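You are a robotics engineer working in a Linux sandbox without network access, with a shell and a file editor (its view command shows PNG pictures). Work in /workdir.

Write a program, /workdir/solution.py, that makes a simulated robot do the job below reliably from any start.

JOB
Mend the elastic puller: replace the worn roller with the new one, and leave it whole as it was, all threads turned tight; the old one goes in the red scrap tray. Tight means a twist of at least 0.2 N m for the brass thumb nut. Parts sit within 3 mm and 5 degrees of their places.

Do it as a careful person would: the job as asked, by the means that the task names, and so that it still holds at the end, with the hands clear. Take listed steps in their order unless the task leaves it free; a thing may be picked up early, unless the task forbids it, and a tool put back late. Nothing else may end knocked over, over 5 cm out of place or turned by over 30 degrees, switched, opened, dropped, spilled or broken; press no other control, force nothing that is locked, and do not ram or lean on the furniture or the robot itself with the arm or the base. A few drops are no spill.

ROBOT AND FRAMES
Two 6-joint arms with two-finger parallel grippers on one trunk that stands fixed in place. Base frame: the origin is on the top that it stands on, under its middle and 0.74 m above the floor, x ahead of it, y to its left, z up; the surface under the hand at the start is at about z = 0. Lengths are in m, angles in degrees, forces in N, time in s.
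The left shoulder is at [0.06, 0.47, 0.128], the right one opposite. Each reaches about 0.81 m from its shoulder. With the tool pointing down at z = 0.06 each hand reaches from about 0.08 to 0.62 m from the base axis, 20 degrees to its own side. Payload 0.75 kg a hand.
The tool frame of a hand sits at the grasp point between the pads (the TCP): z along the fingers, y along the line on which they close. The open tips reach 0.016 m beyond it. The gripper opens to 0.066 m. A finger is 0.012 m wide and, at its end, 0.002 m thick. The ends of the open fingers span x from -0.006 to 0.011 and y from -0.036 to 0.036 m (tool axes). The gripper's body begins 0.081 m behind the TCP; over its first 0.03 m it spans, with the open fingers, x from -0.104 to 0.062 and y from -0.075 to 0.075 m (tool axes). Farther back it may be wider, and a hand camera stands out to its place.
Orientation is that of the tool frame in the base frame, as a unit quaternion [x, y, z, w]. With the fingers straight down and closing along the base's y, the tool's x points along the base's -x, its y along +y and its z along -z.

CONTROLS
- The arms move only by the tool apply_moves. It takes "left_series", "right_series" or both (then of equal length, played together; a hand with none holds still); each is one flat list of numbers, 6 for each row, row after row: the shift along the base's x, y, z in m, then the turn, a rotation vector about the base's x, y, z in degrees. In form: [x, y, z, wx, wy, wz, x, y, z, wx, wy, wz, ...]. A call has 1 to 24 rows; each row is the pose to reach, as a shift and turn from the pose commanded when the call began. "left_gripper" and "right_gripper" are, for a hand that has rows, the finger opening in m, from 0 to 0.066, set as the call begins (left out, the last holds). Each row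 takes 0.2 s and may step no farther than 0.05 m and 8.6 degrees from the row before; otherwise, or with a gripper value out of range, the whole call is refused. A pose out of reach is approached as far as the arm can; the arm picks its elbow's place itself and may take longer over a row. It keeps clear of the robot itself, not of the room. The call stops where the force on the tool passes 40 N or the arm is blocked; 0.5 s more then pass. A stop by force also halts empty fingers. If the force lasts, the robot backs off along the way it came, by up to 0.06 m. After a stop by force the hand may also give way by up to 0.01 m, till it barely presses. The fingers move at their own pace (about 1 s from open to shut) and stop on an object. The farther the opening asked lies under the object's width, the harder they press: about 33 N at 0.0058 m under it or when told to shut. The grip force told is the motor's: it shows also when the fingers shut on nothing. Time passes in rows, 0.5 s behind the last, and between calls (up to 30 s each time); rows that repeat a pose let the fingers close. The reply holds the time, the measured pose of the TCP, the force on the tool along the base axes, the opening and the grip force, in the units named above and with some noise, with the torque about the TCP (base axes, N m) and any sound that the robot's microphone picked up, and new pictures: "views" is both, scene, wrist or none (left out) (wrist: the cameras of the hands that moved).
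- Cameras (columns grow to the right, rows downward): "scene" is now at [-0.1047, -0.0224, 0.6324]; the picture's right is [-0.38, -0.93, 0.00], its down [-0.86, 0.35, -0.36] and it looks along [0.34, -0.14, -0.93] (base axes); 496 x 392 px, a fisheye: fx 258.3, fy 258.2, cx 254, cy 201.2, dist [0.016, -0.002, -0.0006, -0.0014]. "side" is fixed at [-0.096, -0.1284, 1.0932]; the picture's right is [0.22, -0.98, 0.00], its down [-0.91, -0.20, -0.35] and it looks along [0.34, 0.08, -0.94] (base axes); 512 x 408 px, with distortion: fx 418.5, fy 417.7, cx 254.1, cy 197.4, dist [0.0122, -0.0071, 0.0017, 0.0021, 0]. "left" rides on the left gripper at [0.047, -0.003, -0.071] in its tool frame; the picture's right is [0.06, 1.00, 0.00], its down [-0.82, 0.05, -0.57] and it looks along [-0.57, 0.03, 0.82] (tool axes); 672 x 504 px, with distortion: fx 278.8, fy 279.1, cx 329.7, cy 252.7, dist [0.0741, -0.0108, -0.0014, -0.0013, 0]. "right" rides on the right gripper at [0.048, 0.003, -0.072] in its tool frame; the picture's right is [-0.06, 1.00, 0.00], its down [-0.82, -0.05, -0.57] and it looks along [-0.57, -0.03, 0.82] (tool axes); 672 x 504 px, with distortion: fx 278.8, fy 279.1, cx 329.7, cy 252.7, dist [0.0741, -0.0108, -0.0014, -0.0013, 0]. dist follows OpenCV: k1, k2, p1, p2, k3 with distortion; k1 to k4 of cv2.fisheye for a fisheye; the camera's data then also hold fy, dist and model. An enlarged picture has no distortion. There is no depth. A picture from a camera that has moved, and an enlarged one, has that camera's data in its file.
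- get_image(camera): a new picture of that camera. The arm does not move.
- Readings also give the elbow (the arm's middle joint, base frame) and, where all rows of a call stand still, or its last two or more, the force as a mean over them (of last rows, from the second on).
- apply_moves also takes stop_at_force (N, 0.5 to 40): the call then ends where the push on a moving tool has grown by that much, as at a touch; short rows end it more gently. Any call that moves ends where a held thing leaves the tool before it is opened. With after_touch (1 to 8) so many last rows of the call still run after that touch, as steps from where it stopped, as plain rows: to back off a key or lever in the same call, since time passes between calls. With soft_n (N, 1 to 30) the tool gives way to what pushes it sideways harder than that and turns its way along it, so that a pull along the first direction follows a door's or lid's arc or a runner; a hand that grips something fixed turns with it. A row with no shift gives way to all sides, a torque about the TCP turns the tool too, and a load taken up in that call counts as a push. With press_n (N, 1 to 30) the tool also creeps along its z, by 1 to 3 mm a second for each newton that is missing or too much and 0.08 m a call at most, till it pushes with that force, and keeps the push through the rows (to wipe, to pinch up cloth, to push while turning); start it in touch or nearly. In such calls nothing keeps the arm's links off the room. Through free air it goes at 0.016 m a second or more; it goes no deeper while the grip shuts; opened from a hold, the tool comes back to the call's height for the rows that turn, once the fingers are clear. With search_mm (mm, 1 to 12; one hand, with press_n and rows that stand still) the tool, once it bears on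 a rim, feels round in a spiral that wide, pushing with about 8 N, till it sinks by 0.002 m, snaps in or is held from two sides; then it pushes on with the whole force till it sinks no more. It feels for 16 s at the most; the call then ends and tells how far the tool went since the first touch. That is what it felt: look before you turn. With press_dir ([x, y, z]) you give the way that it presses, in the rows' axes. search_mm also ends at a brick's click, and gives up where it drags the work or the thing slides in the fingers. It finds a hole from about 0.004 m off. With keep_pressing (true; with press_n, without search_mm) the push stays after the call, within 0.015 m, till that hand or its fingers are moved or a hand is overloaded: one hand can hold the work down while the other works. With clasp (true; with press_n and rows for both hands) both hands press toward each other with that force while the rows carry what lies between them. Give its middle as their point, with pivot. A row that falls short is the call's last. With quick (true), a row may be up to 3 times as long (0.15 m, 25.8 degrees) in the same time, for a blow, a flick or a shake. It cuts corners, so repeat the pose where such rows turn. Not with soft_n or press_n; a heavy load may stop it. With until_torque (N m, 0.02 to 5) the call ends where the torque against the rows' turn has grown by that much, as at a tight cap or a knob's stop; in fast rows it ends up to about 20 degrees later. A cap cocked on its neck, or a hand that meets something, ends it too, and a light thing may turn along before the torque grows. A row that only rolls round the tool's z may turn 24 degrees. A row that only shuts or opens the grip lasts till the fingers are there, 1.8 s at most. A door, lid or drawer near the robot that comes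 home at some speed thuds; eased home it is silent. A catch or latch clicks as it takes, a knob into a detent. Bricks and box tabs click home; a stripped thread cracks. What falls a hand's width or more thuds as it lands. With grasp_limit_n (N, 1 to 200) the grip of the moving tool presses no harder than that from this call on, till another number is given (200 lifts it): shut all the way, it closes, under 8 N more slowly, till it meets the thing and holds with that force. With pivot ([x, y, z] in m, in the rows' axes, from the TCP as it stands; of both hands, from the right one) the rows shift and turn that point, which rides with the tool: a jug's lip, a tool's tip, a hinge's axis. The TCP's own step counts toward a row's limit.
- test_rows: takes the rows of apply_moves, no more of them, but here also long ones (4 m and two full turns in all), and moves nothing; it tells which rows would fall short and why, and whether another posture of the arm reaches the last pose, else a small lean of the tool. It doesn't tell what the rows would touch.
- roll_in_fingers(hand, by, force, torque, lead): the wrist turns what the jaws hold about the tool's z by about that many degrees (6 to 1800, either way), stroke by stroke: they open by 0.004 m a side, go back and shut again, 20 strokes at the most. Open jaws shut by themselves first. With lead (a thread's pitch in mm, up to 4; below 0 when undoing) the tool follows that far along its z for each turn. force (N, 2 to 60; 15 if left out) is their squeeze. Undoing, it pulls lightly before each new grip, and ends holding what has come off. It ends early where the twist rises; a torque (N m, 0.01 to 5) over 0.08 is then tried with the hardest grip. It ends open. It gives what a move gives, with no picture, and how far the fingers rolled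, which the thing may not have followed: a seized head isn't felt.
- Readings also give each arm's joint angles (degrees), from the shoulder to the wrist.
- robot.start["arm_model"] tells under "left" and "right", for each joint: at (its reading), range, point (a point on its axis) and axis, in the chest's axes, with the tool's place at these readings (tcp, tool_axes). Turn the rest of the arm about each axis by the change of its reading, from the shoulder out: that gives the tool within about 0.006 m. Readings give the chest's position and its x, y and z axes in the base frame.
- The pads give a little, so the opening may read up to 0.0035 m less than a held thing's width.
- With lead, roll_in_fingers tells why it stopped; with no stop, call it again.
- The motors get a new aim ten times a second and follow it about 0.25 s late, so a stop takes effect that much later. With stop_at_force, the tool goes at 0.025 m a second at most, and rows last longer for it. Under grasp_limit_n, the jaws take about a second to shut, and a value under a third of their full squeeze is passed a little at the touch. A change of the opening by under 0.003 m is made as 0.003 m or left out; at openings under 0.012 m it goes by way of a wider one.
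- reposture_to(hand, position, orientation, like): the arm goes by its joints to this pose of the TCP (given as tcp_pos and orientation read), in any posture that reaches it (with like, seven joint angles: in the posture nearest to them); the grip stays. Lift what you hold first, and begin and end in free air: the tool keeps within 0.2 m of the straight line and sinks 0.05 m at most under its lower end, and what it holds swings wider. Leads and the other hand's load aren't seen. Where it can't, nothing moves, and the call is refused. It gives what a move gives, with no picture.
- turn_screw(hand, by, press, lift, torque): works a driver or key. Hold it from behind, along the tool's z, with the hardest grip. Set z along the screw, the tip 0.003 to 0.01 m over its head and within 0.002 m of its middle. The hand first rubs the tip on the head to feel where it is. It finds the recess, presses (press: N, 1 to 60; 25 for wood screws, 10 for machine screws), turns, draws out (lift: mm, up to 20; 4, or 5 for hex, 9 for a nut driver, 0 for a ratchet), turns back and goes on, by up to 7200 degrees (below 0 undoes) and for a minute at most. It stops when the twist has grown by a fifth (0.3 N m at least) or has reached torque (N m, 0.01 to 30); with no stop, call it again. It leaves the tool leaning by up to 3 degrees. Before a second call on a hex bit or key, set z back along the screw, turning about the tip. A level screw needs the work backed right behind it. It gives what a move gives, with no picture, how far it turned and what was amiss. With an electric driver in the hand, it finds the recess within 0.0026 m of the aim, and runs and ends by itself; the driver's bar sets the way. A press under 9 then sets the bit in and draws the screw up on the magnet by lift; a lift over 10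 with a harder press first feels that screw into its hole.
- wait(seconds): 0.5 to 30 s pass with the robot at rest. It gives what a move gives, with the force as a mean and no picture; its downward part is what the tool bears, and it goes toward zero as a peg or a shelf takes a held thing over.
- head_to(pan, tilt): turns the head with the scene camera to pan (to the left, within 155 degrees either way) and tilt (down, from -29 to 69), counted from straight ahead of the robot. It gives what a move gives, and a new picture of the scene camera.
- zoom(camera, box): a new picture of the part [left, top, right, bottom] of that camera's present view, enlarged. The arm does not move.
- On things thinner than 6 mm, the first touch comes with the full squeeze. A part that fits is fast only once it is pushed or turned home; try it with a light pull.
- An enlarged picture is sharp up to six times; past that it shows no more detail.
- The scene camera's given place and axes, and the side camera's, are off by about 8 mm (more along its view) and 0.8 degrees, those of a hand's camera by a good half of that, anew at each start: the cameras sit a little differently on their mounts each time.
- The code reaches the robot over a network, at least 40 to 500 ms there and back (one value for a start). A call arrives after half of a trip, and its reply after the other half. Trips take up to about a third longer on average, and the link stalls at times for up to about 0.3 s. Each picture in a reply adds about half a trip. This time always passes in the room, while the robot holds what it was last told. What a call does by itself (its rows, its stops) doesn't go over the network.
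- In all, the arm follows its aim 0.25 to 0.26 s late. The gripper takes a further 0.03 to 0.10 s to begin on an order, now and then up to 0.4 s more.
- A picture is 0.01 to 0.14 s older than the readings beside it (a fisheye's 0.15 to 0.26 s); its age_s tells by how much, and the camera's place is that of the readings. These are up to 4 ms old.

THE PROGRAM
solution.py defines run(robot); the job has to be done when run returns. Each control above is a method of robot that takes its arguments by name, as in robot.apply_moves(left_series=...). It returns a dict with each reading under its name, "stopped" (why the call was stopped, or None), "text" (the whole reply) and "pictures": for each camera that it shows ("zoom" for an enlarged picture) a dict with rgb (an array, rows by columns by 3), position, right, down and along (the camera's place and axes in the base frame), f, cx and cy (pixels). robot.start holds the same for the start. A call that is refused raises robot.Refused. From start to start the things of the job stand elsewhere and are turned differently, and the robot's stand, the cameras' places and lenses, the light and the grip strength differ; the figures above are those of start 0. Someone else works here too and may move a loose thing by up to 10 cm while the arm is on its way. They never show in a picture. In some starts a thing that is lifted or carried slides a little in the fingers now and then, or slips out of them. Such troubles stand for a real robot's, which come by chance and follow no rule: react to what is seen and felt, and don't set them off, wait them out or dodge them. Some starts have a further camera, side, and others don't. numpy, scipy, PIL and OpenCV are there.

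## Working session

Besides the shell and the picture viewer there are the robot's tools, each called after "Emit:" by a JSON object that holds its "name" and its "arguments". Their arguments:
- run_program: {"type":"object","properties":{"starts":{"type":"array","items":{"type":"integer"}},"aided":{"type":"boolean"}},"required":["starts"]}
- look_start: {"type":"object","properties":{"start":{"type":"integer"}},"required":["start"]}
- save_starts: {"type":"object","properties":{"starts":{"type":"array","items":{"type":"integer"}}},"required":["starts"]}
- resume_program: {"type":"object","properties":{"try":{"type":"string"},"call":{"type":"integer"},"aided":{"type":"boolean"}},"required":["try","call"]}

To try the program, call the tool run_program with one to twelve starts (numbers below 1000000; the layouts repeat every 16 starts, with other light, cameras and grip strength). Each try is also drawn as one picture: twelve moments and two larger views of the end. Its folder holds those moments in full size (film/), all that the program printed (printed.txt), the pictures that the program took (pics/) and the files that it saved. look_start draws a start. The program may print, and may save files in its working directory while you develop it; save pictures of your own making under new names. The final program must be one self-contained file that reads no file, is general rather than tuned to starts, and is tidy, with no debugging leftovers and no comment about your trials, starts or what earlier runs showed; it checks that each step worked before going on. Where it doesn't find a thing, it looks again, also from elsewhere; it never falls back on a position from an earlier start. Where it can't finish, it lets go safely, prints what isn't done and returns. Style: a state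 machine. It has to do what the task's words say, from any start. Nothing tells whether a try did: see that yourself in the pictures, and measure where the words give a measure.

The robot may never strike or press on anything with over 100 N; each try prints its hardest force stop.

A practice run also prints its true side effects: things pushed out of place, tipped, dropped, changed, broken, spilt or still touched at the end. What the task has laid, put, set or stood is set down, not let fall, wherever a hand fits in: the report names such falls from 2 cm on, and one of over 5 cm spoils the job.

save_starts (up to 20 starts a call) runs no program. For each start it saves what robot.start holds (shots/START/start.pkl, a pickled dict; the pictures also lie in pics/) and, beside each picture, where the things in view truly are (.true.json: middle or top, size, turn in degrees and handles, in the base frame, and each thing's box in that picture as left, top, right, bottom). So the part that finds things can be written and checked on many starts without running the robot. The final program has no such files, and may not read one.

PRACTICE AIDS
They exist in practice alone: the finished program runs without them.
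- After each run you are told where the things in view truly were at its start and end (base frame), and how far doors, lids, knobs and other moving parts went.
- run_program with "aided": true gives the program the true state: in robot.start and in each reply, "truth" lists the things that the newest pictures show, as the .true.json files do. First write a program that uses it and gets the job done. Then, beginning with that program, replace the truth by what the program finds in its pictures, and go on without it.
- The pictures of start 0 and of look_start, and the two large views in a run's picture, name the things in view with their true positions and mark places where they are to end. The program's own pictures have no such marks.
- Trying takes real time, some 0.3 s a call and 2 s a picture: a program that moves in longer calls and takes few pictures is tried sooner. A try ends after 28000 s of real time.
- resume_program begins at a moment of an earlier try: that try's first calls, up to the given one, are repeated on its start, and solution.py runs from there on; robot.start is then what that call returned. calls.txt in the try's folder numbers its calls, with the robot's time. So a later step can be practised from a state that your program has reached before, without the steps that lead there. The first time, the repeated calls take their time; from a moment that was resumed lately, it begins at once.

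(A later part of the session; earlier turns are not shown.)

```bash
cd /workdir && cat src/40_arm.py
```

```text
# ---------------------------------------------------------------- the arm

class Setback(Exception):
    """A step did not work as planned."""


class Chain:
    """The right arm's joints, as the robot describes them."""

    JOINTS = [0, 1, 3, 4, 5, 6]

    def __init__(self, start):
        model, chest = start["arm_model"]["right"], np.array(start["chest position"])
        self.home = np.array(model["at"])[self.JOINTS] * DEG
        self.limits = np.array(model["range"])[self.JOINTS] * DEG
        self.points = (np.array(model["point"])[self.JOINTS] + chest) * 1000
        axes = np.array(model["axis"])[self.JOINTS]
        self.axes = axes / norm(axes, axis=1)[:, None]
        self.tool = pose((model["tcp"] + chest) * 1000, Rotation.from_matrix(np.transpose(model["tool_axes"])).as_matrix())
        self.axes[5] = self.tool[:3, 2] * np.sign(self.axes[5] @ self.tool[:3, 2])
        self.points[5] = self.tool[:3, 3]
        self.wrist = carry(inv(self.tool), self.points[4])
        self.stretch = norm(self.points[2] - self.points[1]) + norm(self.points[4] - self.points[2])

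    def spare(self, tool):
        """How much farther the wrist could get from the shoulder."""
        return self.stretch - norm(carry(tool, self.wrist) - self.points[1])

    def play(self, joints):
        """How far the joint that is nearest to an end of its range is from it."""
        return np.minimum(joints - self.limits[:, 0], self.limits[:, 1] - joints).min()

    def forward(self, joints):
        """The tool's pose and the Jacobian."""
        link, axes, points = np.eye(4), [], []
        for axis, point, angle in zip(self.axes, self.points, joints - self.home):
            axes.append(link[:3, :3] @ axis)
            points.append(carry(link, point))
            turn = rot(axis * angle)
            link = link @ pose(point - turn @ point, turn)
        tool = link @ self.tool
        return tool, np.vstack([np.cross(axes, tool[:3, 3] - points).T, np.transpose(axes)])

    def inverse(self, goal, joints):
        for _ in range(40):
            tool, jacobian = self.forward(joints)
            step = np.linalg.lstsq(jacobian, np.r_[(goal - tool)[:3, 3], rotvec(goal[:3, :3] @ tool[:3, :3].T)], None)[0]
            joints = joints + step / max(1.0, np.abs(step).max() / 0.4)
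            if np.abs(step).max() < 1e-4:
                return joints
        raise Setback("a pose is out of the arm's reach")


class Calibration:
    """Kalman filter for what the readings leave out: joint offsets, sag, the camera's seat and the base's place."""

    UNITS = np.r_[[DEG] * 8, [1] * 3, [DEG] * 3, [1] * 3, [DEG] * 3]
    DOUBT = np.r_[1, 0.7, 0.7, 3.5, 3.5, 4, 0.15, 0.15, [6] * 3, [0.6] * 3, 15, 15, 2, 0.1, 0.1, 3]
    DRIFT = np.r_[[0.003] * 3, [0.008] * 3, [0] * 8, [0.03] * 3, [0] * 3]

    def __init__(self, chain, seat, base):
        self.chain, self.told_seat, self.told_base = chain, seat, base
        self.errors, self.doubt = np.zeros(20), np.diag((self.DOUBT * self.UNITS) ** 2)

    def seat(self, errors=None):
        errors = self.errors if errors is None else errors
        return pose(self.told_seat[:3, 3] + errors[8:11], rot(errors[11:14]) @ self.told_seat[:3, :3])

    def base(self, errors=None):
        errors = self.errors if errors is None else errors
        return pose(errors[14:17], rot(errors[17:20])) @ self.told_base

    def offsets(self, joints, errors):
        levers = -self.chain.forward(joints)[1][2, 1:3]
        return errors[:6] + np.r_[0, errors[6:8] * (levers / [430, 330] - 1), 0, 0, 0]

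    def tool(self, joints, errors=None):
        """Where the tool truly is in the world at these joint readings."""
        errors = self.errors if errors is None else errors
        return self.base(errors) @ self.chain.forward(joints + self.offsets(joints, errors))[0]

    def joints(self, tool, near):
        """The joint readings at which the tool truly has this pose."""
        true = self.chain.inverse(inv(self.base()) @ tool, near + self.errors[:6])
        return true - self.offsets(true - self.errors[:6], self.errors)

    def slopes(self, predict):
        now = predict(self.errors)
        return now, np.array([motion_to(now, predict(self.errors + 1e-3 * unit * e)) / (1e-3 * unit)
                              for unit, e in zip(self.UNITS, np.eye(20))]).T

    def expect(self, predict, noise):
        """A pose that the filter predicts, and its information matrix."""
        now, slopes = self.slopes(predict)
        return now, np.linalg.inv(4 * (slopes @ self.doubt @ slopes.T + noise))

    def learn(self, predict, fit, noise):
        before = self.errors
        self.doubt = self.doubt + np.diag((self.DRIFT * self.UNITS) ** 2)
        noise = noise + np.linalg.inv(fit.info + spread(100, 30))
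        for _ in range(3):
            now, slopes = self.slopes(predict)
            gain = self.doubt @ slopes.T @ np.linalg.inv(slopes @ self.doubt @ slopes.T + noise)
            self.errors = before + gain @ (motion_to(now, fit.seen) + slopes @ (self.errors - before))
        self.doubt = self.doubt - gain @ slopes @ self.doubt
        self.doubt = (self.doubt + self.doubt.T) / 2


class Hand:
    """Moves the right hand to true poses in spite of the joints' friction.

    A joint that turns trails its aim by its `band` and rests `bias` off it; both are learnt from free moves.
    """

    BAND = np.array([0.28, 0.65, 0.38, 0.16, 0.16, 0.3]) * DEG
    SPARE, LEEWAY = 12.0, 4 * DEG
    SHAKE = [1.5, -1.4, 1.3, -1.2, 1.1, -1.0, 0.9, -0.8]

    def __init__(self, robot):
        self.robot, self.chain = robot, Chain(robot.start)
        seat = inv(self.told_tool(robot.start)) @ View(robot.start["pictures"]["right"]).told
        self.calibration = Calibration(self.chain, seat, np.eye(4))
        self.bias, self.band = np.zeros(6), self.BAND.copy()
        self.doubt = np.tile(np.diag([0.6, 0.08]) ** 2 * DEG ** 2, (6, 1, 1))
        self.note(robot.start)
        self.aim = self.joints

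    @staticmethod
    def told_tool(reply):
        return pose(np.array(reply["right_tcp_pos"]) * 1000, Rotation.from_quat(reply["right_orientation"]).as_matrix())

    @property
    def tool(self):
        return self.calibration.tool(self.joints)

    @property
    def width(self):
        return self.reply["right_width"] * 1000

    @property
    def twist(self):
        """The torque that resists a clockwise turn, with the wrist's friction in it."""
        return self.reply["right_torque"][2]

    @property
    def push(self):
        return self.reply["right_ft_force"][2]

    def holds(self):
        return self.width > 5 and self.reply["right_finger_force"] > 5

    def heard(self, sound):
        return any(line.startswith("heard") and sound in line for line in self.reply["text"].splitlines())

    def note(self, reply):
        self.reply = reply
        self.joints = self.chain.inverse(self.told_tool(reply), np.array(reply["right_joint angles"])[Chain.JOINTS] * DEG)
        return reply

    def call(self, control, **arguments):
        try:
            return self.note(getattr(self.robot, control)(**arguments))
        except self.robot.Refused as refusal:
            raise Setback(f"{control} was refused: {refusal}") from refusal

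    def lose_aim(self):
        """After the robot has steered by itself, all that is known of its aim is that it is near the tool."""
        self.aim = self.joints - self.bias
        self.doubt[:, 0, 0] += (2 * self.BAND) ** 2

    def send(self, aims, width=None, leeway=np.inf, **options):
        """Plays a list of joint aims as rows; tells whether they ran to their end, with no joint short by over `leeway`."""
        if width is not None:
            options["right_gripper"] = float(np.clip(width, 0, WIDE_OPEN)) / 1000
        rows = []
        for before, aim in zip([self.aim, *aims], aims):
            step = self.chain.forward((before + aim) / 2)[1] @ (aim - before)
            most = 16 if np.abs(aim - before)[:5].max() < 1e-9 else 8
            count = int(max(1, np.ceil(norm(step[:3]) / 45), np.ceil(norm(step[3:]) / (most * DEG))))
            rows += [before + (aim - before) * (i + 1) / count for i in range(count)]
        while rows:
            origin, series = self.chain.forward(self.aim)[0], []
            for aim in rows[:24]:
                if np.abs(aim - self.aim).sum() > 170 * DEG and series:
                    break
                row = self.chain.forward(aim)[0]
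                series += [*(row - origin)[:3, 3] / 1000, *rotvec(row[:3, :3] @ origin[:3, :3].T) / DEG]
            self.call("apply_moves", right_series=[round(float(v), 6) for v in series], **options)
            self.aim, rows = rows[len(series) // 6 - 1], rows[len(series) // 6:]
            if self.reply["stopped"] or np.abs(self.joints - self.bias - self.aim).max() > leeway:
                self.lose_aim()
                return False
        return True

    def take_aim(self):
        """In free air: sets the robot's own aim to a pose that is known exactly."""
        tool = self.chain.forward(self.aim)[0]
        like = [float(a) for a in np.insert(self.aim, 2, 0) / DEG]
        self.call("reposture_to", hand="right", position=(tool[:3, 3] / 1000).tolist(), like=like,
                  orientation=Rotation.from_matrix(tool[:3, :3]).as_quat().tolist())

    def roll(self, angle, **options):
        """Turns the last joint alone, to this reading."""
        return self.send([np.r_[self.aim[:5], angle * DEG]], **options)

    def spare(self, tool):
        return self.chain.spare(inv(self.calibration.base()) @ tool)

    def righted(self, tool):
        """The pose with the fingers straight down at this height that is nearest to a pose and within reach."""
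        inward = (carry(self.calibration.base(), self.chain.points[1]) - tool[:3, 3]) * [1, 1, 0]
        for share in np.arange(0, 0.5, 0.02):
            near = hand_down(*tool[:3, 3] + share * inward, yaw_of(tool))
            if self.spare(near) >= self.SPARE:
                break
        return near

    def heading(self, tool):
        wrist = carry(inv(self.calibration.base()) @ tool, self.chain.wrist) - self.chain.points[1]
        return np.arctan2(wrist[1], wrist[0]) / DEG

    def last_joint(self, tool):
        """About what the last joint reads at this pose, in degrees."""
        return wrap(self.heading(tool) - yaw_of(inv(self.calibration.base()) @ tool))

    def reaches(self, tool):
        """Whether the arm gets to a pose with its joints well inside their ranges, and without reaching round the mast."""
        ahead, left, _ = carry(inv(self.calibration.base()) @ tool, self.chain.wrist)
        if self.spare(tool) < self.SPARE or abs(self.last_joint(tool)) > 158 or (ahead < 60 and left > -120):
            return False
        if tilt_of(tool) > 172:
            return True
        try:
            joints = self.calibration.joints(tool, np.r_[self.heading(tool), 10, 80, 0, 85, self.last_joint(tool)] * DEG)
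        except Setback:
            return False
        return self.chain.play(joints) > 8 * DEG and joints[4] > 20 * DEG and abs(joints[3]) < 100 * DEG

    def route(self, corners, step):
        """Joint readings along straight lines through these poses; the lines dip where they leave the arm's reach."""
        route, here, last = [self.joints], self.tool, self.last_joint(self.tool)
        for corner in corners:
            shift, spin = (corner - here)[:3, 3], yaw_of(corner) - yaw_of(here)
            lean = rotvec(corner[:3, :3] @ (rot(UP * spin * DEG) @ here[:3, :3]).T)
            roll = self.last_joint(corner) - last
            spin = wrap(spin + roll) - roll
            count = int(max(1, np.ceil(norm(shift) / step), np.ceil((abs(spin) + norm(lean) / DEG) / 6.5)))
            for share in np.arange(1, count + 1) / count:
                tool = pose(here[:3, 3] + share * shift, rot(share * lean) @ rot(UP * share * spin * DEG) @ here[:3, :3])
                while self.spare(tool) < self.SPARE - 3 and tool[2, 3] > 60:
                    tool = raised(tool, -1)
                route.append(self.calibration.joints(tool, route[-1]))
            here, last = corner, last + roll
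        if self.chain.play(np.array(route)) < -self.LEEWAY:
            raise Setback("a move would take a joint beyond its range")
        return np.array(route)

    def drive(self, route, free=True, least=0.03 * DEG):
        """Follows a route of joint readings with each turning joint aimed ahead by its band, and ends unstrained."""
        begin, way, aims = self.joints, np.zeros(6), []
        for before, joints in zip(route, route[1:]):
            way = np.where(np.abs(joints - before) > least, np.sign(joints - before), way)
            aims.append(joints - self.bias + way * self.band)
        if not self.send(aims + [aims[-1]] * 2 + [route[-1] - self.bias], leeway=self.LEEWAY if free else np.inf):
            return False
        self.doubt[:, 0, 0] += (0.02 * np.abs(route[-1] - begin).max()) ** 2 + (0.01 * DEG) ** 2
        for j in np.flatnonzero(way) if free else []:
            miss, slope = self.joints[j] - route[-1][j], np.array([1, -way[j]])
            gain = self.doubt[j] @ slope / (slope @ self.doubt[j] @ slope + (0.12 * DEG) ** 2)
            self.bias[j] += gain[0] * miss
            self.band[j] = np.clip(self.band[j] + gain[1] * miss, 0.4 * self.BAND[j], 2 * self.BAND[j])
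            self.doubt[j] -= np.outer(gain, slope @ self.doubt[j])
        return True

    def follow(self, route, free, **options):
        if not self.drive(route, free, **options):
            raise Setback(f"a move ended early: {self.reply['stopped'] or 'the arm fell short'}")

    def glide(self, *corners, step=25.0, free=True):
        self.follow(self.route(corners, step), free)

    def shake(self, wiggle=0.0):
        """A dying tremor about the aim, which frees the joints from their friction; the wrist may wiggle with it."""
        aim, tremor = self.aim, self.band * [1, 1, -1, 1, -1, 1]
        rolls = wiggle * np.sin(np.arange(1, len(self.SHAKE) + 1) * 2 * np.pi / len(self.SHAKE))
        return self.send([aim + size * tremor + np.eye(6)[5] * roll for size, roll in zip(self.SHAKE, rolls)] + [aim])

    def settle(self):
        """In free air: finds out anew where the joints rest."""
        self.shake()
        self.bias = self.joints - self.aim
        self.doubt[:, 0, :] = self.doubt[:, :, 0] = 0
        self.doubt[:, 0, 0] = (0.15 * DEG) ** 2

    def go(self, goal, across=1.0, upward=1.5, turn=0.7, point=(0, 0, 0), step=25.0, tries=12):
        """Goes to a pose in free air and corrects until a point of the tool meets it within these mm and degrees."""
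        for _ in range(tries + 1):
            tool = self.tool
            miss = np.r_[carry(goal, point) - carry(tool, point), rotvec(goal[:3, :3] @ tool[:3, :3].T)]
            if norm(miss[:2]) < across and abs(miss[2]) < upward and norm(miss[3:]) < turn * DEG:
                return True
            if norm(miss[:3]) > 5 or norm(miss[3:]) > 2 * DEG:
                self.glide(goal, step=step)
            else:
                self.nudge(miss, [across, across, upward, *[turn * DEG] * 3], point)
        return False

    def nudge(self, motion, leeway, point, free=True):
        """A small motion of a point of the tool, in the world's axes, by as few joints as the leeway allows."""
        turn = self.calibration.base()[:3, :3]
        jacobian = self.chain.forward(self.joints + self.calibration.errors[:6])[1]
        shifts, turns = turn @ jacobian[:3], turn @ jacobian[3:]
        shifts = shifts + np.cross(turns.T, self.tool[:3, :3] @ np.asarray(point, float)).T
        leeway = np.array(leeway)
        steps = self.fewest_turns(np.vstack([shifts, turns]) / leeway[:, None], motion / leeway)
        self.follow(np.array([self.joints, self.joints + steps]), free, least=1e-6)

    @staticmethod
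    def fewest_turns(jacobian, miss):
        """Joint steps that mend a miss; as each joint that turns adds scatter, as few as will do."""
        best, cost = np.zeros(6), np.inf
        for pick in range(1, 64):
            used = [j for j in range(6) if pick >> j & 1]
            steps = np.linalg.lstsq(jacobian[:, used], miss, None)[0]
            total = norm(jacobian[:, used] @ steps - miss) ** 2 + 0.3 * norm(jacobian[:, used] * 0.08 * DEG) ** 2
            if total < cost:
                best, cost = np.zeros(6), total
                best[used] = steps
        return best

    def grip(self, width, limit=200.0):
        self.send([self.aim] * 3, width, grasp_limit_n=limit)

    def look(self):
        """A new picture of the hand's camera. Its told place is a second reading of the joints."""
        view = View(self.robot.get_image(camera="right")["pictures"]["right"])
        again = self.chain.inverse(view.told @ inv(self.calibration.told_seat), self.joints)
        self.joints = 0.3 * self.joints + 0.7 * again
        return view
```

```bash
cd /workdir && cat src/60_job.py | sed -n 1,430p
```

```text
# ---------------------------------------------------------------- the job

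def noise_at(point, shift=0.15, turn=0.04):
    """Scatter of the world's pose as the camera sees it, from a hand that is at this point."""
    lever = np.eye(6)
    lever[:3, 3:] = np.cross(np.eye(3), point)
    return lever @ np.linalg.inv(spread(shift, turn)) @ lever.T


class Job:
    """A state machine: each state does one step, checks it, and returns the next state."""

    PATIENCE, MOST_CHOICES = 20, 120
    CRUISE = 182.0
    STROKE = 150.0
    TWIST = 0.35
    SEATED = 2.0
    LEANS = (0, -15, 15, -30, 30, -45, 35)
    LOOKS = [(45, 20), (45, 60), (85, 40), (85, 90), (130, 70), (70, 130), (70, 180)]
    DRAGS = [(0, 3.0), (0, 1.0), (45, 1.0), (-45, 2.0), (-45, 1.0), (45, 2.0)]
    ANY_TURN = np.arange(-180, 180, 15)
    LEFT_REST = np.array([0.30, 0.47, 0.33])
    HEAD_TURNS = [(-20, 62), (5, 55), (-45, 55), (-20, 42)]
    CALIBRATION_POSES = [(0, 0, 205, 60), (0, -60, 190, 100), (0, 40, 190, 0), (0, 0, 185, -50), (0, 0, 180, 180)]
    STATIONS = [[(150, -190, 0), (220, -80, 0), (320, -130, 0), (410, -220, 0), (330, -330, 90), (200, -260, 90), (260, -90, 90)],
                [(190, -60, 90), (300, -110, 140), (400, -200, 140), (420, -380, 90), (270, -330, 0), (170, -230, -60), (200, -90, -60)]]

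    def __init__(self, robot):
        self.robot, self.hand, self.scene = robot, Hand(robot), Scene()
        self.wheel, *self.nuts, self.bridge, self.flange, self.worn, self.new = self.scene.parts
        self.order = [self.new, self.flange, self.bridge, *self.nuts, self.wheel]
        self.keyed = {self.new: (0, 90, 180, 270), self.bridge: (0,)}
        self.part, self.hold, self.grasped = None, None, None
        self.guesses, self.calibrated, self.towed = [], False, np.zeros(3)
        self.choices, self.setbacks, self.drags = 0, 0, 0
        self.state = self.park_left_arm

    def run(self):
        while self.state:
            self.step()

    def step(self):
        try:
            self.state = self.state()
        except (Setback, np.linalg.LinAlgError) as setback:
            print(f"{self.state.__name__}: {setback}")
            self.setbacks += 1
            if self.state in (self.give_up, self.withdraw):
                self.state = self.report
            else:
                self.state = self.recover if self.setbacks <= self.PATIENCE else self.give_up

    # ------------------------------------------------------------ looking

    def look(self, radius=0, turns=(0,)):
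        """Takes a picture from the hand and refines the calibration on the puller, if that is in view."""
        hand, calibration = self.hand, self.hand.calibration
        view = hand.look()
        tool = inv(calibration.seat())
        view.fingers = [(finger_bulk(hand.width), tool, 1.5)]
        view.covers = view.fingers + ([] if self.hold is None else [(self.part.shape, tool @ self.hold, 2.0)])

        def world(errors):
            return inv(calibration.tool(hand.joints, errors) @ calibration.seat(errors))

        noise, puller = noise_at(hand.tool[:3, 3]), self.scene.puller()
        guess, prior = calibration.expect(world, noise)
        if radius:
            view.fit = search(view, puller, spun(guess, turns), prior, radius, view.covers, 4)
        else:
            view.fit = Fit(view, puller, guess, prior, view.covers)
        if view.fit.share > 0.6 and view.fit.count > 80:
            calibration.learn(world, view.fit, noise)
        view.camera = hand.tool @ calibration.seat()
        return view

    def look_at_fingers(self):
        """Finds how the camera sits on the hand."""
        hand, calibration = self.hand, self.hand.calibration
        view, shape, noise = hand.look(), finger_shape(hand.width), np.linalg.inv(spread(0.1, 0.1))

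        def tool(errors):
            return inv(calibration.seat(errors))

        guess, prior = calibration.expect(tool, noise)
        fit = Fit(view, shape, guess, prior, (), (5, 3, 2, 1.5), strongest_shift(view, shape, guess, 18, 1.5))
        if fit.share > 0.85:
            calibration.learn(tool, fit, noise)
        return fit.share > 0.85

    def look_at_held(self):
        """Measures how the part sits in the fingers, where it may have slid or swung about the line between the pads."""
        view, part, seat = self.look(), self.part, self.hand.calibration.seat()
        guess, axes = inv(seat) @ self.grasped, np.kron(np.eye(2), self.grasped[:3, :3])
        fit = search(view, part.shape, [guess], spread((1.5, 1.5, 0.5), (0.5, 0.5, 3)), 8, view.fingers)
        for most in (24, 60):
            slides = [moved(guess, axes.T @ np.r_[0, 0, z, 0, swing * DEG, 0])
                      for z in (-4, 0, 4, 8) for swing in range(-most, most + 1, 6)]
            prior = axes.T @ spread((8, 0.7, 8), (0.7, 0.6 * most, 3)) @ axes
            slid = search(view, part.shape, slides, prior, 45, view.fingers, 4)
            best = slid if slid.count > 1.1 * fit.count + 4 else fit
            if best.sound and self.hand.holds():
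                self.hold = seat @ best.seen
                self.grasped = self.hold if best is slid else self.grasped
                return view
        raise Setback(f"the {part.name} was not seen in the fingers")

    def sight(self, thing, view, radius):
        """Finds a loose thing anew near the place where it was."""
        place, fit = self.scene.locate(thing, view, thing.pose, 5, radius)
        thing.pose = place if self.scene.borne_out(thing, view, fit) else None
        if thing.pose is None:
            raise Setback(f"the {thing.name} is not where it was")

    def look_at_tray(self):
        self.travel(hand_down(*self.scene.tray.pose[:2, 3], self.CRUISE, 30))
        self.hand.grip(WIDE_OPEN)
        view = self.look()
        self.sight(self.scene.tray, view, 45)
        return view

    def look_at_pin(self, part):
        """Notes whether a part is on its pin and how high it sits there, from two sides if need be."""
        for yaw in (40, 140):
            self.travel(hand_down(*part.home[:2, 3], 185, yaw))
            lift = self.scene.lift_of(part, self.look(8))
            if lift is not None:
                break
        part.fitted, part.lift = lift is not None, max(lift or 0.0, 0.0)
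        part.fast = part.fast and part.fitted and part.lift < self.SEATED

    # ------------------------------------------------------------ planning

    def room(self, tool, part, width=None):
        """How clear of everything but a part the open hand is at this pose and on its way out."""
        top = at_height(backed(tool, 45), self.CRUISE)
        needed = [tool] if tilt_of(tool) > 172 else [self.hand.righted(top), top, tool]
        if not all(map(self.hand.reaches, needed)):
            return -99.0
        skin = hand_points(width or part.opening)
        way_out = np.vstack([carry(backed(tool, way), skin) for way in (0, 8, 20, 32, 45, 70, 110)])
        return min(self.scene.clearance(way_out, part), carry(tool, skin[skin[:, 2] < -40])[:, 2].min() - 5)

    def room_to_grip(self, part, place):
        """The most room that the hand has, with its fingers straight down, round a part at this place."""
        return max(self.room(tool, part) for _, tools in part.grasps(place, (0,)) for tool in tools)

    def roomiest(self, tools, rooms, least):
        """The numbers of the tool poses with more room than `least`; first those with much room and little turning."""
        turns = np.array([abs(self.hand.last_joint(tool) - 30) for tool in tools])
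        return [i for i in np.argsort(0.02 * turns - np.minimum(rooms, 12)) if rooms[i] > least]

    def lifts_out(self, part, place, tool):
        """Whether a loose part is free to follow the tool on its way out."""
        way_out = np.vstack([carry(backed(tool, way) @ inv(tool) @ place, part.core) for way in range(3, 110, 3)])
        return self.scene.gap(way_out, part) > 0

    def plan_grasp(self, part, place, most=180, width=None, least=2.5):
        """The tool pose that holds a part most nearly upright and, if it can be, fit for putting it on.

        None if no grasp within `most` degrees of the part's axis has more room than `least` at this opening.
        """
        for swing, tools in part.grasps(place, (0,) if part.fitted else self.LEANS):
            if swing > most:
                break
            rooms = [self.room(tool, part, width) for tool in tools]
            if part in self.keyed and not swing:
                later = [max(self.room(home @ inv(place) @ tool, part) for home in spun(part.home, self.keyed[part])) for tool in tools]
                rooms = np.minimum(rooms, np.maximum(2 * np.array(later), 2.6))
            for i in self.roomiest(tools, rooms, least):
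                if part.fitted or self.lifts_out(part, place, tools[i]):
                    return tools[i]
        return None

    def plan_pick_up(self, part):
        """A grasp for a loose part, the opening for it and the room that it needs: in a tight place, less. None if there is none."""
        for width, least in ((part.opening, 2.5), (part.width + 5, 0.8)):
            grasp = self.plan_grasp(part, part.pose, 180, width, least)
            if grasp is not None:
                return grasp, width, least
        return self.plan_pinch(part) if part is not self.bridge and abs(part.pose[2, 2]) > 0.99 else None

    def plan_pinch(self, part, least=0.8):
        """The same with only the tips of the fingers round the top of a round part that lies flat."""
        corners = carry(part.pose, part.corners)
        tips = corners[:, 2].max() - 7
        width = np.ptp(corners[corners[:, 2] > tips, 0]) + 5
        tools = [hand_down(*part.pose[:2, 3], tips, yaw) @ pose((-PAD_X, 0, -TIP)) for yaw in self.ANY_TURN]
        for i in self.roomiest(tools, [self.room(tool, part, width) for tool in tools], least):
            if self.lifts_out(part, part.pose, tools[i]):
                return tools[i], width, least
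        return None

    def plan_grasp_on_pin(self, part):
        grasp = self.plan_grasp(part, raised(part.home, part.lift))
        if grasp is None:
            raise Setback(f"there is no room to grip the {part.name}")
        return grasp

    def with_room(self, places, least):
        """Those of these poses for the held part that leave the hand room, the best first."""
        tools = [place @ inv(self.hold) for place in places]
        return [places[i] for i in self.roomiest(tools, [self.room(tool, self.part) for tool in tools], least)]

    def attitudes_to_leave(self):
        """Attitudes in which the hand can set the held part down, the upright one first; it may tip the last degrees by itself."""
        for rest in (0,) if self.part is self.bridge else (0, 90, -90, 180):
            lean = wrap(lean_of(inv(self.hold)) + rest)
            short = lean - np.clip(lean, min(self.LEANS), max(self.LEANS))
            if abs(short) < 16 or self.part is self.bridge:
                yield tipped(rest - short, self.hold[1, :3])

    def plan_setting_down(self):
        """A pose for the held part: in the tray for the worn roller, else on a free spot where it can be gripped upright.

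        A part that cannot be stood upright yet is laid so that the next grasp can raise it further.
        """
        scene, part = self.scene, self.part
        to_scrap = part is self.worn and tilt_of(self.hold) > 160 and not self.tray_is_taken()
        spots = scene.tray_spots() if to_scrap else scene.parking_spots(part)[:600:5]
        for attitude, least, spot in product(self.attitudes_to_leave(), (10.0, 4.0), spots):
            places = [part.stood(attitude, turned) for turned in spun(spot, (0, 180) if part is self.bridge else self.ANY_TURN)]
            places = [place for place in self.with_room(places, least)
                      if tilt_of(place) < 45 or self.plan_grasp(part, place, tilt_of(place) - 32) is not None]
            if places and (to_scrap or self.room_to_grip(part, spot) > least - 1):
                return places[0]
        scene.tray.pose = None
        raise Setback(f"there is no room to set the {part.name} down")

    def plan_looks(self, part):
        """Two tool poses from which the camera has a close view of a loose part, from different sides; none if there is no room."""
        scene, corners, options = self.scene, carry(part.pose, part.corners), []
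        for yaw, (height, aside) in product(self.ANY_TURN[::2], self.LOOKS):
            tool = hand_down(*part.spot(part.pose)[:2, 3], corners[:, 2].max() + height, yaw) @ pose((aside, 0, 0))
            if self.room(tool, None, WIDE_OPEN) > 6:
                hidden = scene.hides((tool @ self.hand.calibration.seat())[:3, 3], corners, part).mean()
                options.append((hidden + np.hypot(height, aside) / 500 + abs(self.hand.last_joint(tool)) / 3000, yaw, tool))
        if not options:
            return []
        _, yaw, first = min(options, key=lambda option: option[0])
        return [first, min(options, key=lambda option: option[0] - min(abs(wrap(option[1] - yaw)), 90) / 200)[2]]

    def way_into_the_open(self, part):
        """A short shift that gives a part more room, also overhead and for the hand, or else brings it nearer to the arm."""
        corners = carry(part.pose, part.corners)
        upper = corners[corners[:, 2] > corners[:, 2].mean()]
        upper = np.vstack([upper, np.c_[upper[:, :2], upper[:, 2].clip(PLATE_TOP - 4)]])

        def merit(way):
            free = sum(min(self.scene.clearance(upper + share * way, part), 25) for share in (0.2, 0.5, 1, 1.5))
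            room = np.clip(self.room_to_grip(part, pose(1.5 * way) @ part.pose), -60, 10)
            return free + room + 0.1 * self.hand.spare(pose(way) @ hand_down(*corners.mean(0), 0))

        return max((rot(UP * angle * DEG) @ [18, 0, 0] for angle in self.ANY_TURN), key=merit)

    def plan_touch(self, part, shift):
        """A tool pose with the nearly shut fingertips on a part's top that has room for this shift; None if there is none."""
        top = part.top_of(part.pose)
        for ahead, lean in product((0, 0.3), (0, -30, 30, -45)):
            tools = [hand_down(*top + ahead * shift, yaw) @ tipped(lean) @ pose((-PAD_X, 0, -TIP)) for yaw in self.ANY_TURN]
            rooms = [min(self.room(at @ tool, part, 6) for at in (pose(), pose(shift))) for tool in tools]
            for i in self.roomiest(tools, rooms, 2.0):
                return tools[i]
        return None

    def plan_drag(self, part):
        """The tool pose, the shift and the depth of pressing for a drag. Each one takes another way and depth.

        Where the tray has come along with the part, it is drawn back.
        """
        if self.scene.in_tray(part.spot(part.pose)) and norm(self.towed) > 18:
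            tool = self.plan_touch(part, np.zeros(3))
            if tool is not None:
                return tool, -self.towed, 3.0
        for _ in self.DRAGS:
            turn, depth = self.DRAGS[self.drags % len(self.DRAGS)]
            self.drags += 1
            shift = rot(UP * turn * DEG) @ self.way_into_the_open(part)
            tool = self.plan_touch(part, shift)
            if tool is not None:
                return tool, shift, depth
        raise Setback(f"there is no room to get at the {part.name}")

    def sits_well(self):
        """Whether the held part can be fitted as it is held. A nut has to lie on the wrist's axis."""
        part, hold = self.part, self.hold
        lean, depth = 180 - tilt_of(hold), hold[2, 3] - part.grasp[1]
        if part in self.nuts:
            return lean < 2.0 and abs(hold[0, 3]) < 1.8 and -3 < depth < 5
        return lean < 6.0 and abs(hold[0, 3] - part.grasp[0]) < 6 and -2 < depth < 6

    # ------------------------------------------------------------ moving

    def travel(self, goal, height=CRUISE):
        """Goes up, across and down. The hand crosses upright, and does not turn near the mast."""
        mast, corners = self.hand.calibration.base()[:2, 3], []
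        if self.hold is not None:
            height = max(height, PULLER_TOP + 17 + carry(self.hold, self.part.corners)[:, 2].max())
        for end in (self.hand.tool, goal):
            top = at_height(end, max(height, end[2, 3]))
            righted = self.hand.righted(top)
            out = righted[:2, 3] - mast
            corners.append([top, righted, pose((*out * max(0, 200 / norm(out) - 1), 0)) @ righted])
        self.hand.glide(*corners[0], *corners[1][::-1], goal, step=35)

    def rise(self, height=CRUISE - 10):
        self.hand.glide(at_height(self.hand.tool, max(height, self.hand.tool[2, 3])), step=8)

    def slide(self, goal, leg=8.0):
        """Moves along a pin or towards a surface in short legs, wiggling where it is held up; tells whether it arrived."""
        hand, lead = self.hand, 0.0
        begin, end = hand.tool[2, 3], goal[2, 3]
        for z in np.linspace(begin, end, int(np.ceil(abs(end - begin) / leg)) + 1)[1:]:
            for wiggle in (0, 0, 1.5, 3, 6):
                hand.glide(at_height(goal, z + lead), step=4, free=False)
                if wiggle:
                    hand.shake(wiggle * DEG)
                lag = z - hand.tool[2, 3]
                if abs(lag) < 3:
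                    break
                lead = np.clip(lead + 0.6 * lag, -4, 4)
            else:
                return False
        return True

    def close_on(self, part, place, widest=WIDE_OPEN):
        """Shuts the fingers and checks by their opening that the part is between them."""
        hand = self.hand
        hand.grip(0)
        if not -4.5 < hand.width - min(part.width, widest) < 1.5:
            raise Setback(f"the fingers missed the {part.name}")
        self.hold = inv(hand.tool) @ place
        self.hold[1, 3] = 0
        self.grasped = self.hold

    def let_go(self):
        self.hold = None
        self.hand.grip(self.part.opening)

    def underside(self):
        return (self.hand.tool @ self.hold)[2, 3]

    def comes_along(self):
        """Pulls lightly at the gripped part and tells whether it is free."""
        hand = self.hand
        aim, tool = hand.aim, hand.tool
        for pull in (7, 10):
            hand.send([aim + hand.calibration.joints(raised(tool, pull), hand.joints) - hand.joints] * 2)
            rise = hand.tool[2, 3] - tool[2, 3]
            if rise > 2.0:
                return True
            if rise < 1.3:
                break
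        hand.send([aim])
        return False

    def pull_wheel(self):
        hand = self.hand
        begin = hand.tool
        for rise in range(6, 40, 3):
            hand.glide(raised(begin, rise), step=5, free=False)
            if hand.tool[2, 3] > begin[2, 3] + 6:
                return
        raise Setback("the hand wheel does not come off")

    def press(self, goal, most):
        """Aims ever deeper below a pose until something snaps, the hand passes that pose or it pushes with `most` N."""
        hand, snapped = self.hand, False
        for depth in range(0, 45, 2):
            whole = hand.drive(hand.route([raised(goal, -depth)], 5), free=False)
            snapped = hand.heard("snap")
            if snapped or not whole or hand.push > most or hand.tool[2, 3] < goal[2, 3] - 2.5:
                break
        hand.glide(hand.tool, free=False)
        return snapped

    def grip_nut(self, angle):
        """Turns the open hand to this angle of its last joint, centres it round the nut on its stud and grips it."""
        hand, part = self.hand, self.part
        place = raised(part.home, part.lift)
        hand.roll(angle)
        hand.go(hand_down(*place[:2, 3], place[2, 3] + part.grasp[1], yaw_of(hand.tool)), 0.5, 0.8, step=8)
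        self.close_on(part, place)

    def unscrew(self):
        hand, part = self.hand, self.part
        for _ in range(16):
            self.grip_nut(self.STROKE)
            hand.roll(-self.STROKE)
            part.lift = min(part.lift + STROKE_LEAD, STUD_TOP - part.home[2, 3])
            if self.comes_along():
                return
            self.let_go()
        raise Setback(f"the {part.name} does not come off")

    def turn_home(self, drags):
        """Turns the gripped nut in short steps until it is tight or the stroke is used up; gives the highest twist.

        `drags` collects the readings of the wrist's friction alone.
        """
        hand, twist, past = self.hand, 0.0, 0
        while hand.aim[5] < self.STROKE * DEG and twist < self.TWIST and past < 10:
            hand.roll(hand.aim[5] / DEG + (3 if past else 10))
            reading = hand.twist - np.median(drags)
            if reading > 0.08 or twist > 0.15:
                twist, past = max(twist, reading), past + 1
            else:
                past = 0
                drags.append(hand.twist)
        return twist

    def line_up(self, place):
        """Brings the held part's hole just over its pin."""
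        hand, part = self.hand, self.part
        for height, leeway in ((10, 1.5), (2.5, 0.35)):
            self.look_at_held()
            if not self.sits_well():
                raise Setback(f"the {part.name} has slid in the fingers")
            over = at_height(place, part.pin_top + height)
            hand.go(over @ inv(self.hold), leeway, 2 * leeway, 0.6, self.hold[:3, 3], step=8, tries=20)

    def dip(self, depth):
        """Lowers the lined-up part to this depth under the top of its pin, with as little sway as can be."""
        sink = self.underside() - self.part.pin_top + depth
        self.hand.nudge(np.r_[0, 0, -sink, 0, 0, 0], [0.15, 0.15, 1, 3 * DEG, 3 * DEG, DEG], self.hold[:3, 3], free=False)

    # ------------------------------------------------------------ states: finding things

    def park_left_arm(self):
        """The left hand is not needed; it waits on its own side."""
```

```bash
cd /workdir && cat src/60_job.py | sed -n 430,840p
```

```text
        """The left hand is not needed; it waits on its own side."""
        place = np.array(self.hand.reply["left_tcp_pos"])
        if place[1] < 0.35:
            way = self.LEFT_REST - place
            rows = [[*way[:2] * share, way[2] * min(1, 4 * share), 0, 0, 0] for share in np.linspace(0, 1, 25)[1:]]
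            reply = self.hand.call("apply_moves", left_series=np.ravel(rows).tolist())
            if reply["left_tcp_pos"][1] < 0.35:
                raise Setback("the left hand did not get out of the way")
        return self.find_puller

    def find_puller(self):
        """Looks for the puller from the head."""
        for pan, tilt in self.HEAD_TURNS:
            if self.guesses:
                break
            picture = self.hand.call("head_to", pan=pan + 3 * (self.setbacks % 4), tilt=tilt)["pictures"]["scene"]
            self.guesses = puller_guesses(View(picture), self.scene.puller())
        if not self.guesses:
            self.hand.glide(self.hand.calibration.base() @ hand_down(300, -470, 320, 0))
            raise Setback("the puller was not found")
        return self.calibrate

    def calibrate(self):
        """Looks at the puller from several sides, to learn where the hand truly is."""
        hand, scene = self.hand, self.scene
        hand.calibration = Calibration(hand.chain, hand.calibration.told_seat, inv(self.guesses.pop(0)))
        hand.take_aim()
        hand.settle()
        self.travel(hand_down(-30, -20, 290, 0), 310)
        fingers = self.look_at_fingers()
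        view = self.look(70, range(-15, 16, 3))
        for place in self.CALIBRATION_POSES:
            if view.fit.share < 0.58:
                raise Setback("the puller was not recognised from close by")
            hand.glide(hand_down(*place))
            view = self.look(20)
        if not (self.look_at_fingers() or fingers):
            raise Setback("the fingers were not recognised")
        base = hand.calibration.base()
        scene.robot = Shape().cylinder(55, 0, 700, *base[:2, 3]).cylinder(95, 0, 220, *carry(base, hand.chain.points[1])[:2])
        self.calibrated = True
        return self.survey

    def survey(self):
        """Looks over the bench from high up, maps it and finds what lies about."""
        hand, scene, views = self.hand, self.scene, []
        if self.hold is None:
            hand.grip(WIDE_OPEN)
        wanted = [scene.tray] + [part for part in scene.parts[::-1] if not part.fitted and not self.carries(part)]
        for stations in self.STATIONS:
            for x, y, yaw in stations:
                self.travel(hand.calibration.base() @ hand_down(x, y, 305, yaw), 305)
                views.append(self.look(8))
            missing = scene.find(wanted, views)
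            if not missing and self.setbacks < 4:
                break
        if missing:
            raise Setback(f"the {missing[0].name} was not found")
        return self.choose

    def examine(self):
        """Finds out from two sides how a part lies that the hand did not stand there, or that it is not there."""
        scene, part, views = self.scene, self.part, []
        self.rise()
        self.hand.grip(WIDE_OPEN)
        if scene.in_tray(part.spot(part.pose), -25):
            self.look_at_tray()
        for tool in self.plan_looks(part):
            self.travel(tool)
            views.append(self.look())
        part.pose = scene.examine(part, views) if views else None
        part.sure = part.pose is not None
        if not part.sure and not part.other_poses:
            raise Setback(f"the {part.name} is not where it seemed to be")
        if part.sure:
            part.other_poses = []
        else:
            part.pose = part.other_poses.pop(0)
        return self.choose

    def carries(self, part):
        return self.hold is not None and part is self.part

    def scrapped(self):
        worn = self.worn
        return not worn.fitted and worn.pose is not None and worn.sure and self.scene.in_tray(worn.spot(worn.pose), 12)

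    def tray_is_taken(self):
        """Whether a good part lies in the tray."""
        return any(part is not self.worn and self.scene.in_tray(part.spot(part.pose)) for part in self.scene.loose(self.scene.tray))

    def is_astray(self, part):
        """Whether a loose part is anywhere but in the tray, if it is the worn roller, or else upright on the bench."""
        if part is self.worn:
            return not part.sure or not (self.scrapped() or self.tray_is_taken())
        return not part.sure or tilt_of(part.pose) > 1 or part.pose[2, 3] > 1

    def choose(self):
        """Picks the next step from what is known of the parts."""
        scene = self.scene
        self.choices += 1
        if self.choices > self.MOST_CHOICES:
            return self.give_up
        if scene.tray.pose is None or any(not part.fitted and part.pose is None and not self.carries(part) for part in scene.parts):
            return self.survey
        due = next((part for part in self.order if not part.fast), None) if self.scrapped() else None
        if self.hold is not None:
            return self.put_on if self.part is due and self.sits_well() else self.set_down
        for part in scene.parts:
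            if not part.fitted and self.is_astray(part):
                self.part = part
                return self.pick_up if part.sure else self.examine
        if self.worn.fitted:
            self.part = next(part for part in scene.parts if part.fitted)
            return self.take_off
        if due is None:
            return self.inspect
        self.part = due
        if not due.fitted:
            return self.pick_up
        return self.tighten if due in self.nuts else self.press_wheel if due is self.wheel else self.take_off

    # ------------------------------------------------------------ states: taking apart

    def take_off(self):
        hand, part = self.hand, self.part
        place, grasp = raised(part.home, part.lift), self.plan_grasp_on_pin(part)
        self.travel(at_height(grasp, 175))
        hand.grip(part.opening)
        self.look()
        part.fast = False
        if part in self.nuts:
            self.unscrew()
        else:
            hand.go(grasp, 0.7, 0.8, step=8)
            self.close_on(part, place)
        clear = at_height(hand.tool, part.pin_top + 10 + part.grasp[1])
        if part is self.wheel:
            self.pull_wheel()
        if not self.slide(clear):
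            raise Setback(f"the {part.name} does not come off")
        part.fitted = False
        self.rise()
        self.look_at_held()
        return self.choose

    def check_spot(self, place):
        """Looks at the held part and at where it is to go, and gives that place as it is now."""
        scene, view = self.scene, self.look_at_held()
        if scene.in_tray(place):
            before = scene.tray.pose
            self.sight(scene.tray, view, 15)
            return pose((scene.tray.pose - before)[:3, 3]) @ place
        if not scene.is_clear(view, self.part, place):
            raise Setback(f"something lies where the {self.part.name} was to go")
        return place

    def set_down(self):
        hand, part, place = self.hand, self.part, self.plan_setting_down()
        self.travel(backed(place @ inv(self.hold), 130))
        for way in (130, 45):
            hand.glide(backed(place @ inv(self.hold), way))
            place = self.check_spot(place)
            if self.room(place @ inv(self.hold), part) < 2:
                return self.choose
        tool = place @ inv(self.hold)
        hand.go(backed(tool, 10), 1.5, 1.0, 1.0, step=10)
        if not self.slide(raised(tool, -1), 12) and hand.tool[2, 3] > tool[2, 3] + 8:
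            raise Setback(f"the {part.name} met something on its way down")
        part.pose = part.left_at = self.scene.settled(part, place)
        part.sure = tilt_of(place) < 5 and tilt_of(self.hold) > 160
        self.let_go()
        hand.glide(backed(hand.tool, 45), step=10)
        if part.sure:
            self.sight(part, self.look(), 15)
        return self.choose

    # ------------------------------------------------------------ states: putting together

    def pick_up(self):
        hand, part = self.hand, self.part
        plan = self.plan_pick_up(part)
        if plan is None:
            return self.make_room
        grasp, width, least = plan
        self.travel(backed(grasp, 50))
        hand.grip(width)
        for way, radius in ((45, 25), (22, 10)):
            hand.glide(backed(grasp, way), step=10)
            before = part.pose
            self.sight(part, self.look(), radius)
            grasp = part.pose @ inv(before) @ grasp
            if self.room(grasp, part, width) < least - 1:
                hand.glide(hand.tool @ pose(UP * (way - 45)), step=10)
                return self.choose
        hand.go(raised(grasp, 1), 0.7, 0.8, step=6)
        place, part.pose = part.pose, None
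        self.close_on(part, place, width - 5)
        hand.glide(backed(hand.tool, 45), step=8)
        self.look_at_held()
        return self.choose

    def make_room(self):
        """Turns to another loose part, if that one is in the fingers' way and can be gripped."""
        part = self.part
        for other in self.scene.parts:
            if other is part or other.fitted or not other.sure or norm((other.pose - part.pose)[:3, 3]) > 150:
                continue
            place, other.pose = other.pose, None
            in_the_way = self.plan_pick_up(part) is not None
            other.pose = place
            if in_the_way and self.plan_pick_up(other) is not None:
                part.sure, self.part = False, other
                return self.pick_up
        return self.drag

    def drag(self):
        """Draws a part that the fingers cannot get round into the open, with their tips pressed on its top."""
        hand, part, tray = self.hand, self.part, self.scene.tray
        in_tray, before = self.scene.in_tray(part.spot(part.pose)), tray.pose
        tool, shift, depth = self.plan_drag(part)
        self.rise()
        hand.grip(6)
        self.travel(backed(tool, 45))
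        hand.go(raised(tool, 3), 0.7, 0.5, step=6)
        hand.glide(raised(tool, -depth), pose(shift) @ raised(tool, -depth), step=3, free=False)
        hand.glide(backed(hand.tool, 45), step=8, free=False)
        part.pose, part.sure = pose(0.6 * shift) @ part.pose, False
        if in_tray:
            self.look_at_tray()
            self.towed += (tray.pose - before)[:3, 3]
        return self.choose

    def put_on(self):
        hand, part = self.hand, self.part
        if part in self.nuts:
            places = spun(part.home, [self.STROKE + hand.last_joint(part.home @ inv(self.hold))])
        else:
            places = self.with_room(spun(part.home, self.keyed.get(part, self.ANY_TURN)), 1.0)
        if not places and part is self.bridge:
            places = self.with_room(spun(part.home, [180]), 1.0)
        if not places:
            return self.set_down
        place = places[0]
        self.travel(at_height(place, part.pin_top + 22) @ inv(self.hold))
        self.line_up(place)
        if part in self.nuts:
            return self.screw_on
        self.dip(5)
        if part is self.wheel:
            return self.snap_on
        if not self.slide(raised(place, -1.5) @ inv(self.hold)):
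            raise Setback(f"the {part.name} stuck on its way down")
        self.let_go()
        part.fitted = True
        self.rise()
        lift = self.scene.lift_of(part, self.look())
        if lift is None or lift > self.SEATED:
            raise Setback(f"the {part.name} is not seen in its place")
        part.lift, part.fast = 0.0, True
        return self.choose

    def screw_on(self):
        """Sets the held nut on its stud and turns it until its thread has caught."""
        hand, part = self.hand, self.part
        self.dip(3)
        hand.roll(self.STROKE, until_torque=0.25)
        if self.comes_along():
            raise Setback(f"the thread of the {part.name} did not catch")
        self.let_go()
        part.fitted, part.lift = True, 6.4
        return self.tighten

    def tighten(self):
        """Runs a nut down its stud stroke by stroke, and turns it tight."""
        hand, part = self.hand, self.part
        if norm(hand.tool[:2, 3] - part.home[:2, 3]) > 4 or hand.tool[2, 3] > 160:
            self.travel(hand_down(*part.home[:2, 3], 175, 60))
            hand.grip(part.opening)
            self.look()
            hand.roll(-self.STROKE)
        drags = []
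        for angle in (-7, -4, -1):
            hand.roll(angle - self.STROKE)
            drags.append(abs(hand.twist))
        for _ in range(13):
            self.grip_nut(-self.STROKE)
            twist = 0.0
            if part.lift > 1.5:
                hand.roll(self.STROKE, until_torque=0.25)
                drags.append(hand.twist)
            else:
                twist = self.turn_home(drags)
            part.lift = max(0.0, part.lift - STROKE_LEAD)
            self.let_go()
            if twist > 0.28:
                self.rise()
                lift = self.scene.lift_of(part, self.look())
                if lift is None or lift > self.SEATED:
                    raise Setback(f"the {part.name} is not seen in its place")
                part.lift, part.fast = 0.0, True
                return self.choose
        raise Setback(f"the {part.name} does not get tight")

    def snap_on(self):
        """Pushes the held wheel down its shaft until it snaps on."""
        hand, part = self.hand, self.part
        seated = part.home @ upright(0, 0, 0, yaw_of(hand.tool @ self.hold)) @ inv(self.hold)
        if not self.slide(raised(seated, 3)):
            raise Setback(f"the {part.name} did not go onto the shaft")
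        snapped = self.press(seated, 30)
        self.let_go()
        part.fitted, part.lift, part.fast = True, 0.0, snapped
        self.rise()
        return self.choose

    def press_wheel(self):
        """Presses a wheel that lies loose on its shaft home with the fingertips, and tries it with a light pull."""
        hand, part = self.hand, self.part
        grasp = self.plan_grasp_on_pin(part)
        top = at_height(grasp, PULLER_TOP + TIP) @ pose((part.grasp[0] - PAD_X, 0, 0))
        self.travel(at_height(top, 175))
        self.look()
        hand.grip(6)
        hand.go(raised(top, 5), 0.7, 1.0, step=6)
        part.fast = self.press(top, 38)
        self.rise()
        if not part.fast:
            hand.grip(part.opening)
            hand.go(grasp, 0.7, 0.8, step=8)
            self.close_on(part, part.home)
            if self.comes_along():
                raise Setback(f"the {part.name} did not snap on")
            self.let_go()
            part.fast = True
            self.rise()
        return self.choose

    # ------------------------------------------------------------ states: trouble, and the end

    def free_hand(self):
        """Gets the hand into free air. It keeps a part that comes along, and lets go of anything else."""
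        hand, part = self.hand, self.part
        leans = tilt_of(hand.tool) < 170
        if leans:
            hand.glide(backed(hand.tool, np.clip(1.4 * (50 - hand.tool[2, 3]), 0, 45)), step=8, free=False)
        if hand.holds() and self.hold is not None and (leans or self.underside() > part.pin_top + 3 or self.comes_along()):
            part.fitted, part.fast, part.pose = False, False, None
            self.slide(at_height(hand.tool, max(hand.tool[2, 3] + 1, min(hand.tool[2, 3] + 70, self.CRUISE - 10))))
        elif part is not None:
            part.left_at = part.left_at if self.hold is None else hand.tool @ self.hold
            self.let_go()
        self.rise()
        hand.take_aim()
        hand.settle()

    def recover(self):
        """After a setback: frees the hand and finds out where the part in question is now."""
        if not self.calibrated:
            return self.park_left_arm
        self.free_hand()
        if self.hold is not None:
            self.travel(hand_down(-40, -40 * (self.setbacks % 3), self.CRUISE + 40, yaw_of(self.hand.tool)))
            self.look_at_held()
        elif self.part is not None:
            rival = {self.worn: self.new, self.new: self.worn}.get(self.part)
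            if rival is None or not rival.fitted:
                self.look_at_pin(self.part)
            self.part.pose = None
        return self.choose

    def inspect(self):
        """Checks that the parts on top sit in their places and that the worn roller lies in the tray."""
        for self.part in (self.bridge, *self.nuts, self.wheel):
            self.look_at_pin(self.part)
            if not self.part.fast:
                raise Setback(f"the {self.part.name} is not in its place")
        self.part = None
        self.sight(self.worn, self.look_at_tray(), 15)
        return self.withdraw if self.scrapped() else self.choose

    def give_up(self):
        """Puts down what the hand still holds."""
        if not self.calibrated:
            return self.report
        self.free_hand()
        if self.hold is not None:
            tool = self.plan_setting_down() @ inv(self.hold)
            self.travel(backed(tool, 45))
            self.hand.glide(backed(tool, 10), step=10)
            self.slide(raised(tool, -3))
            self.let_go()
            self.hand.glide(backed(tool, 45), step=10)
        return self.withdraw

    def withdraw(self):
        self.travel(self.hand.calibration.base() @ hand_down(280, -330, 305, 0), 305)
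        return self.report

    def report(self):
        undone = [f"the {part.name} is not fast in its place" for part in self.order if not part.fast]
        if not self.scrapped():
            undone.append("the worn roller is not in the scrap tray")
        print("Not done: " + "; ".join(undone) + "." if undone else "The puller is mended.")


def run(robot):
    Job(robot).run()
```

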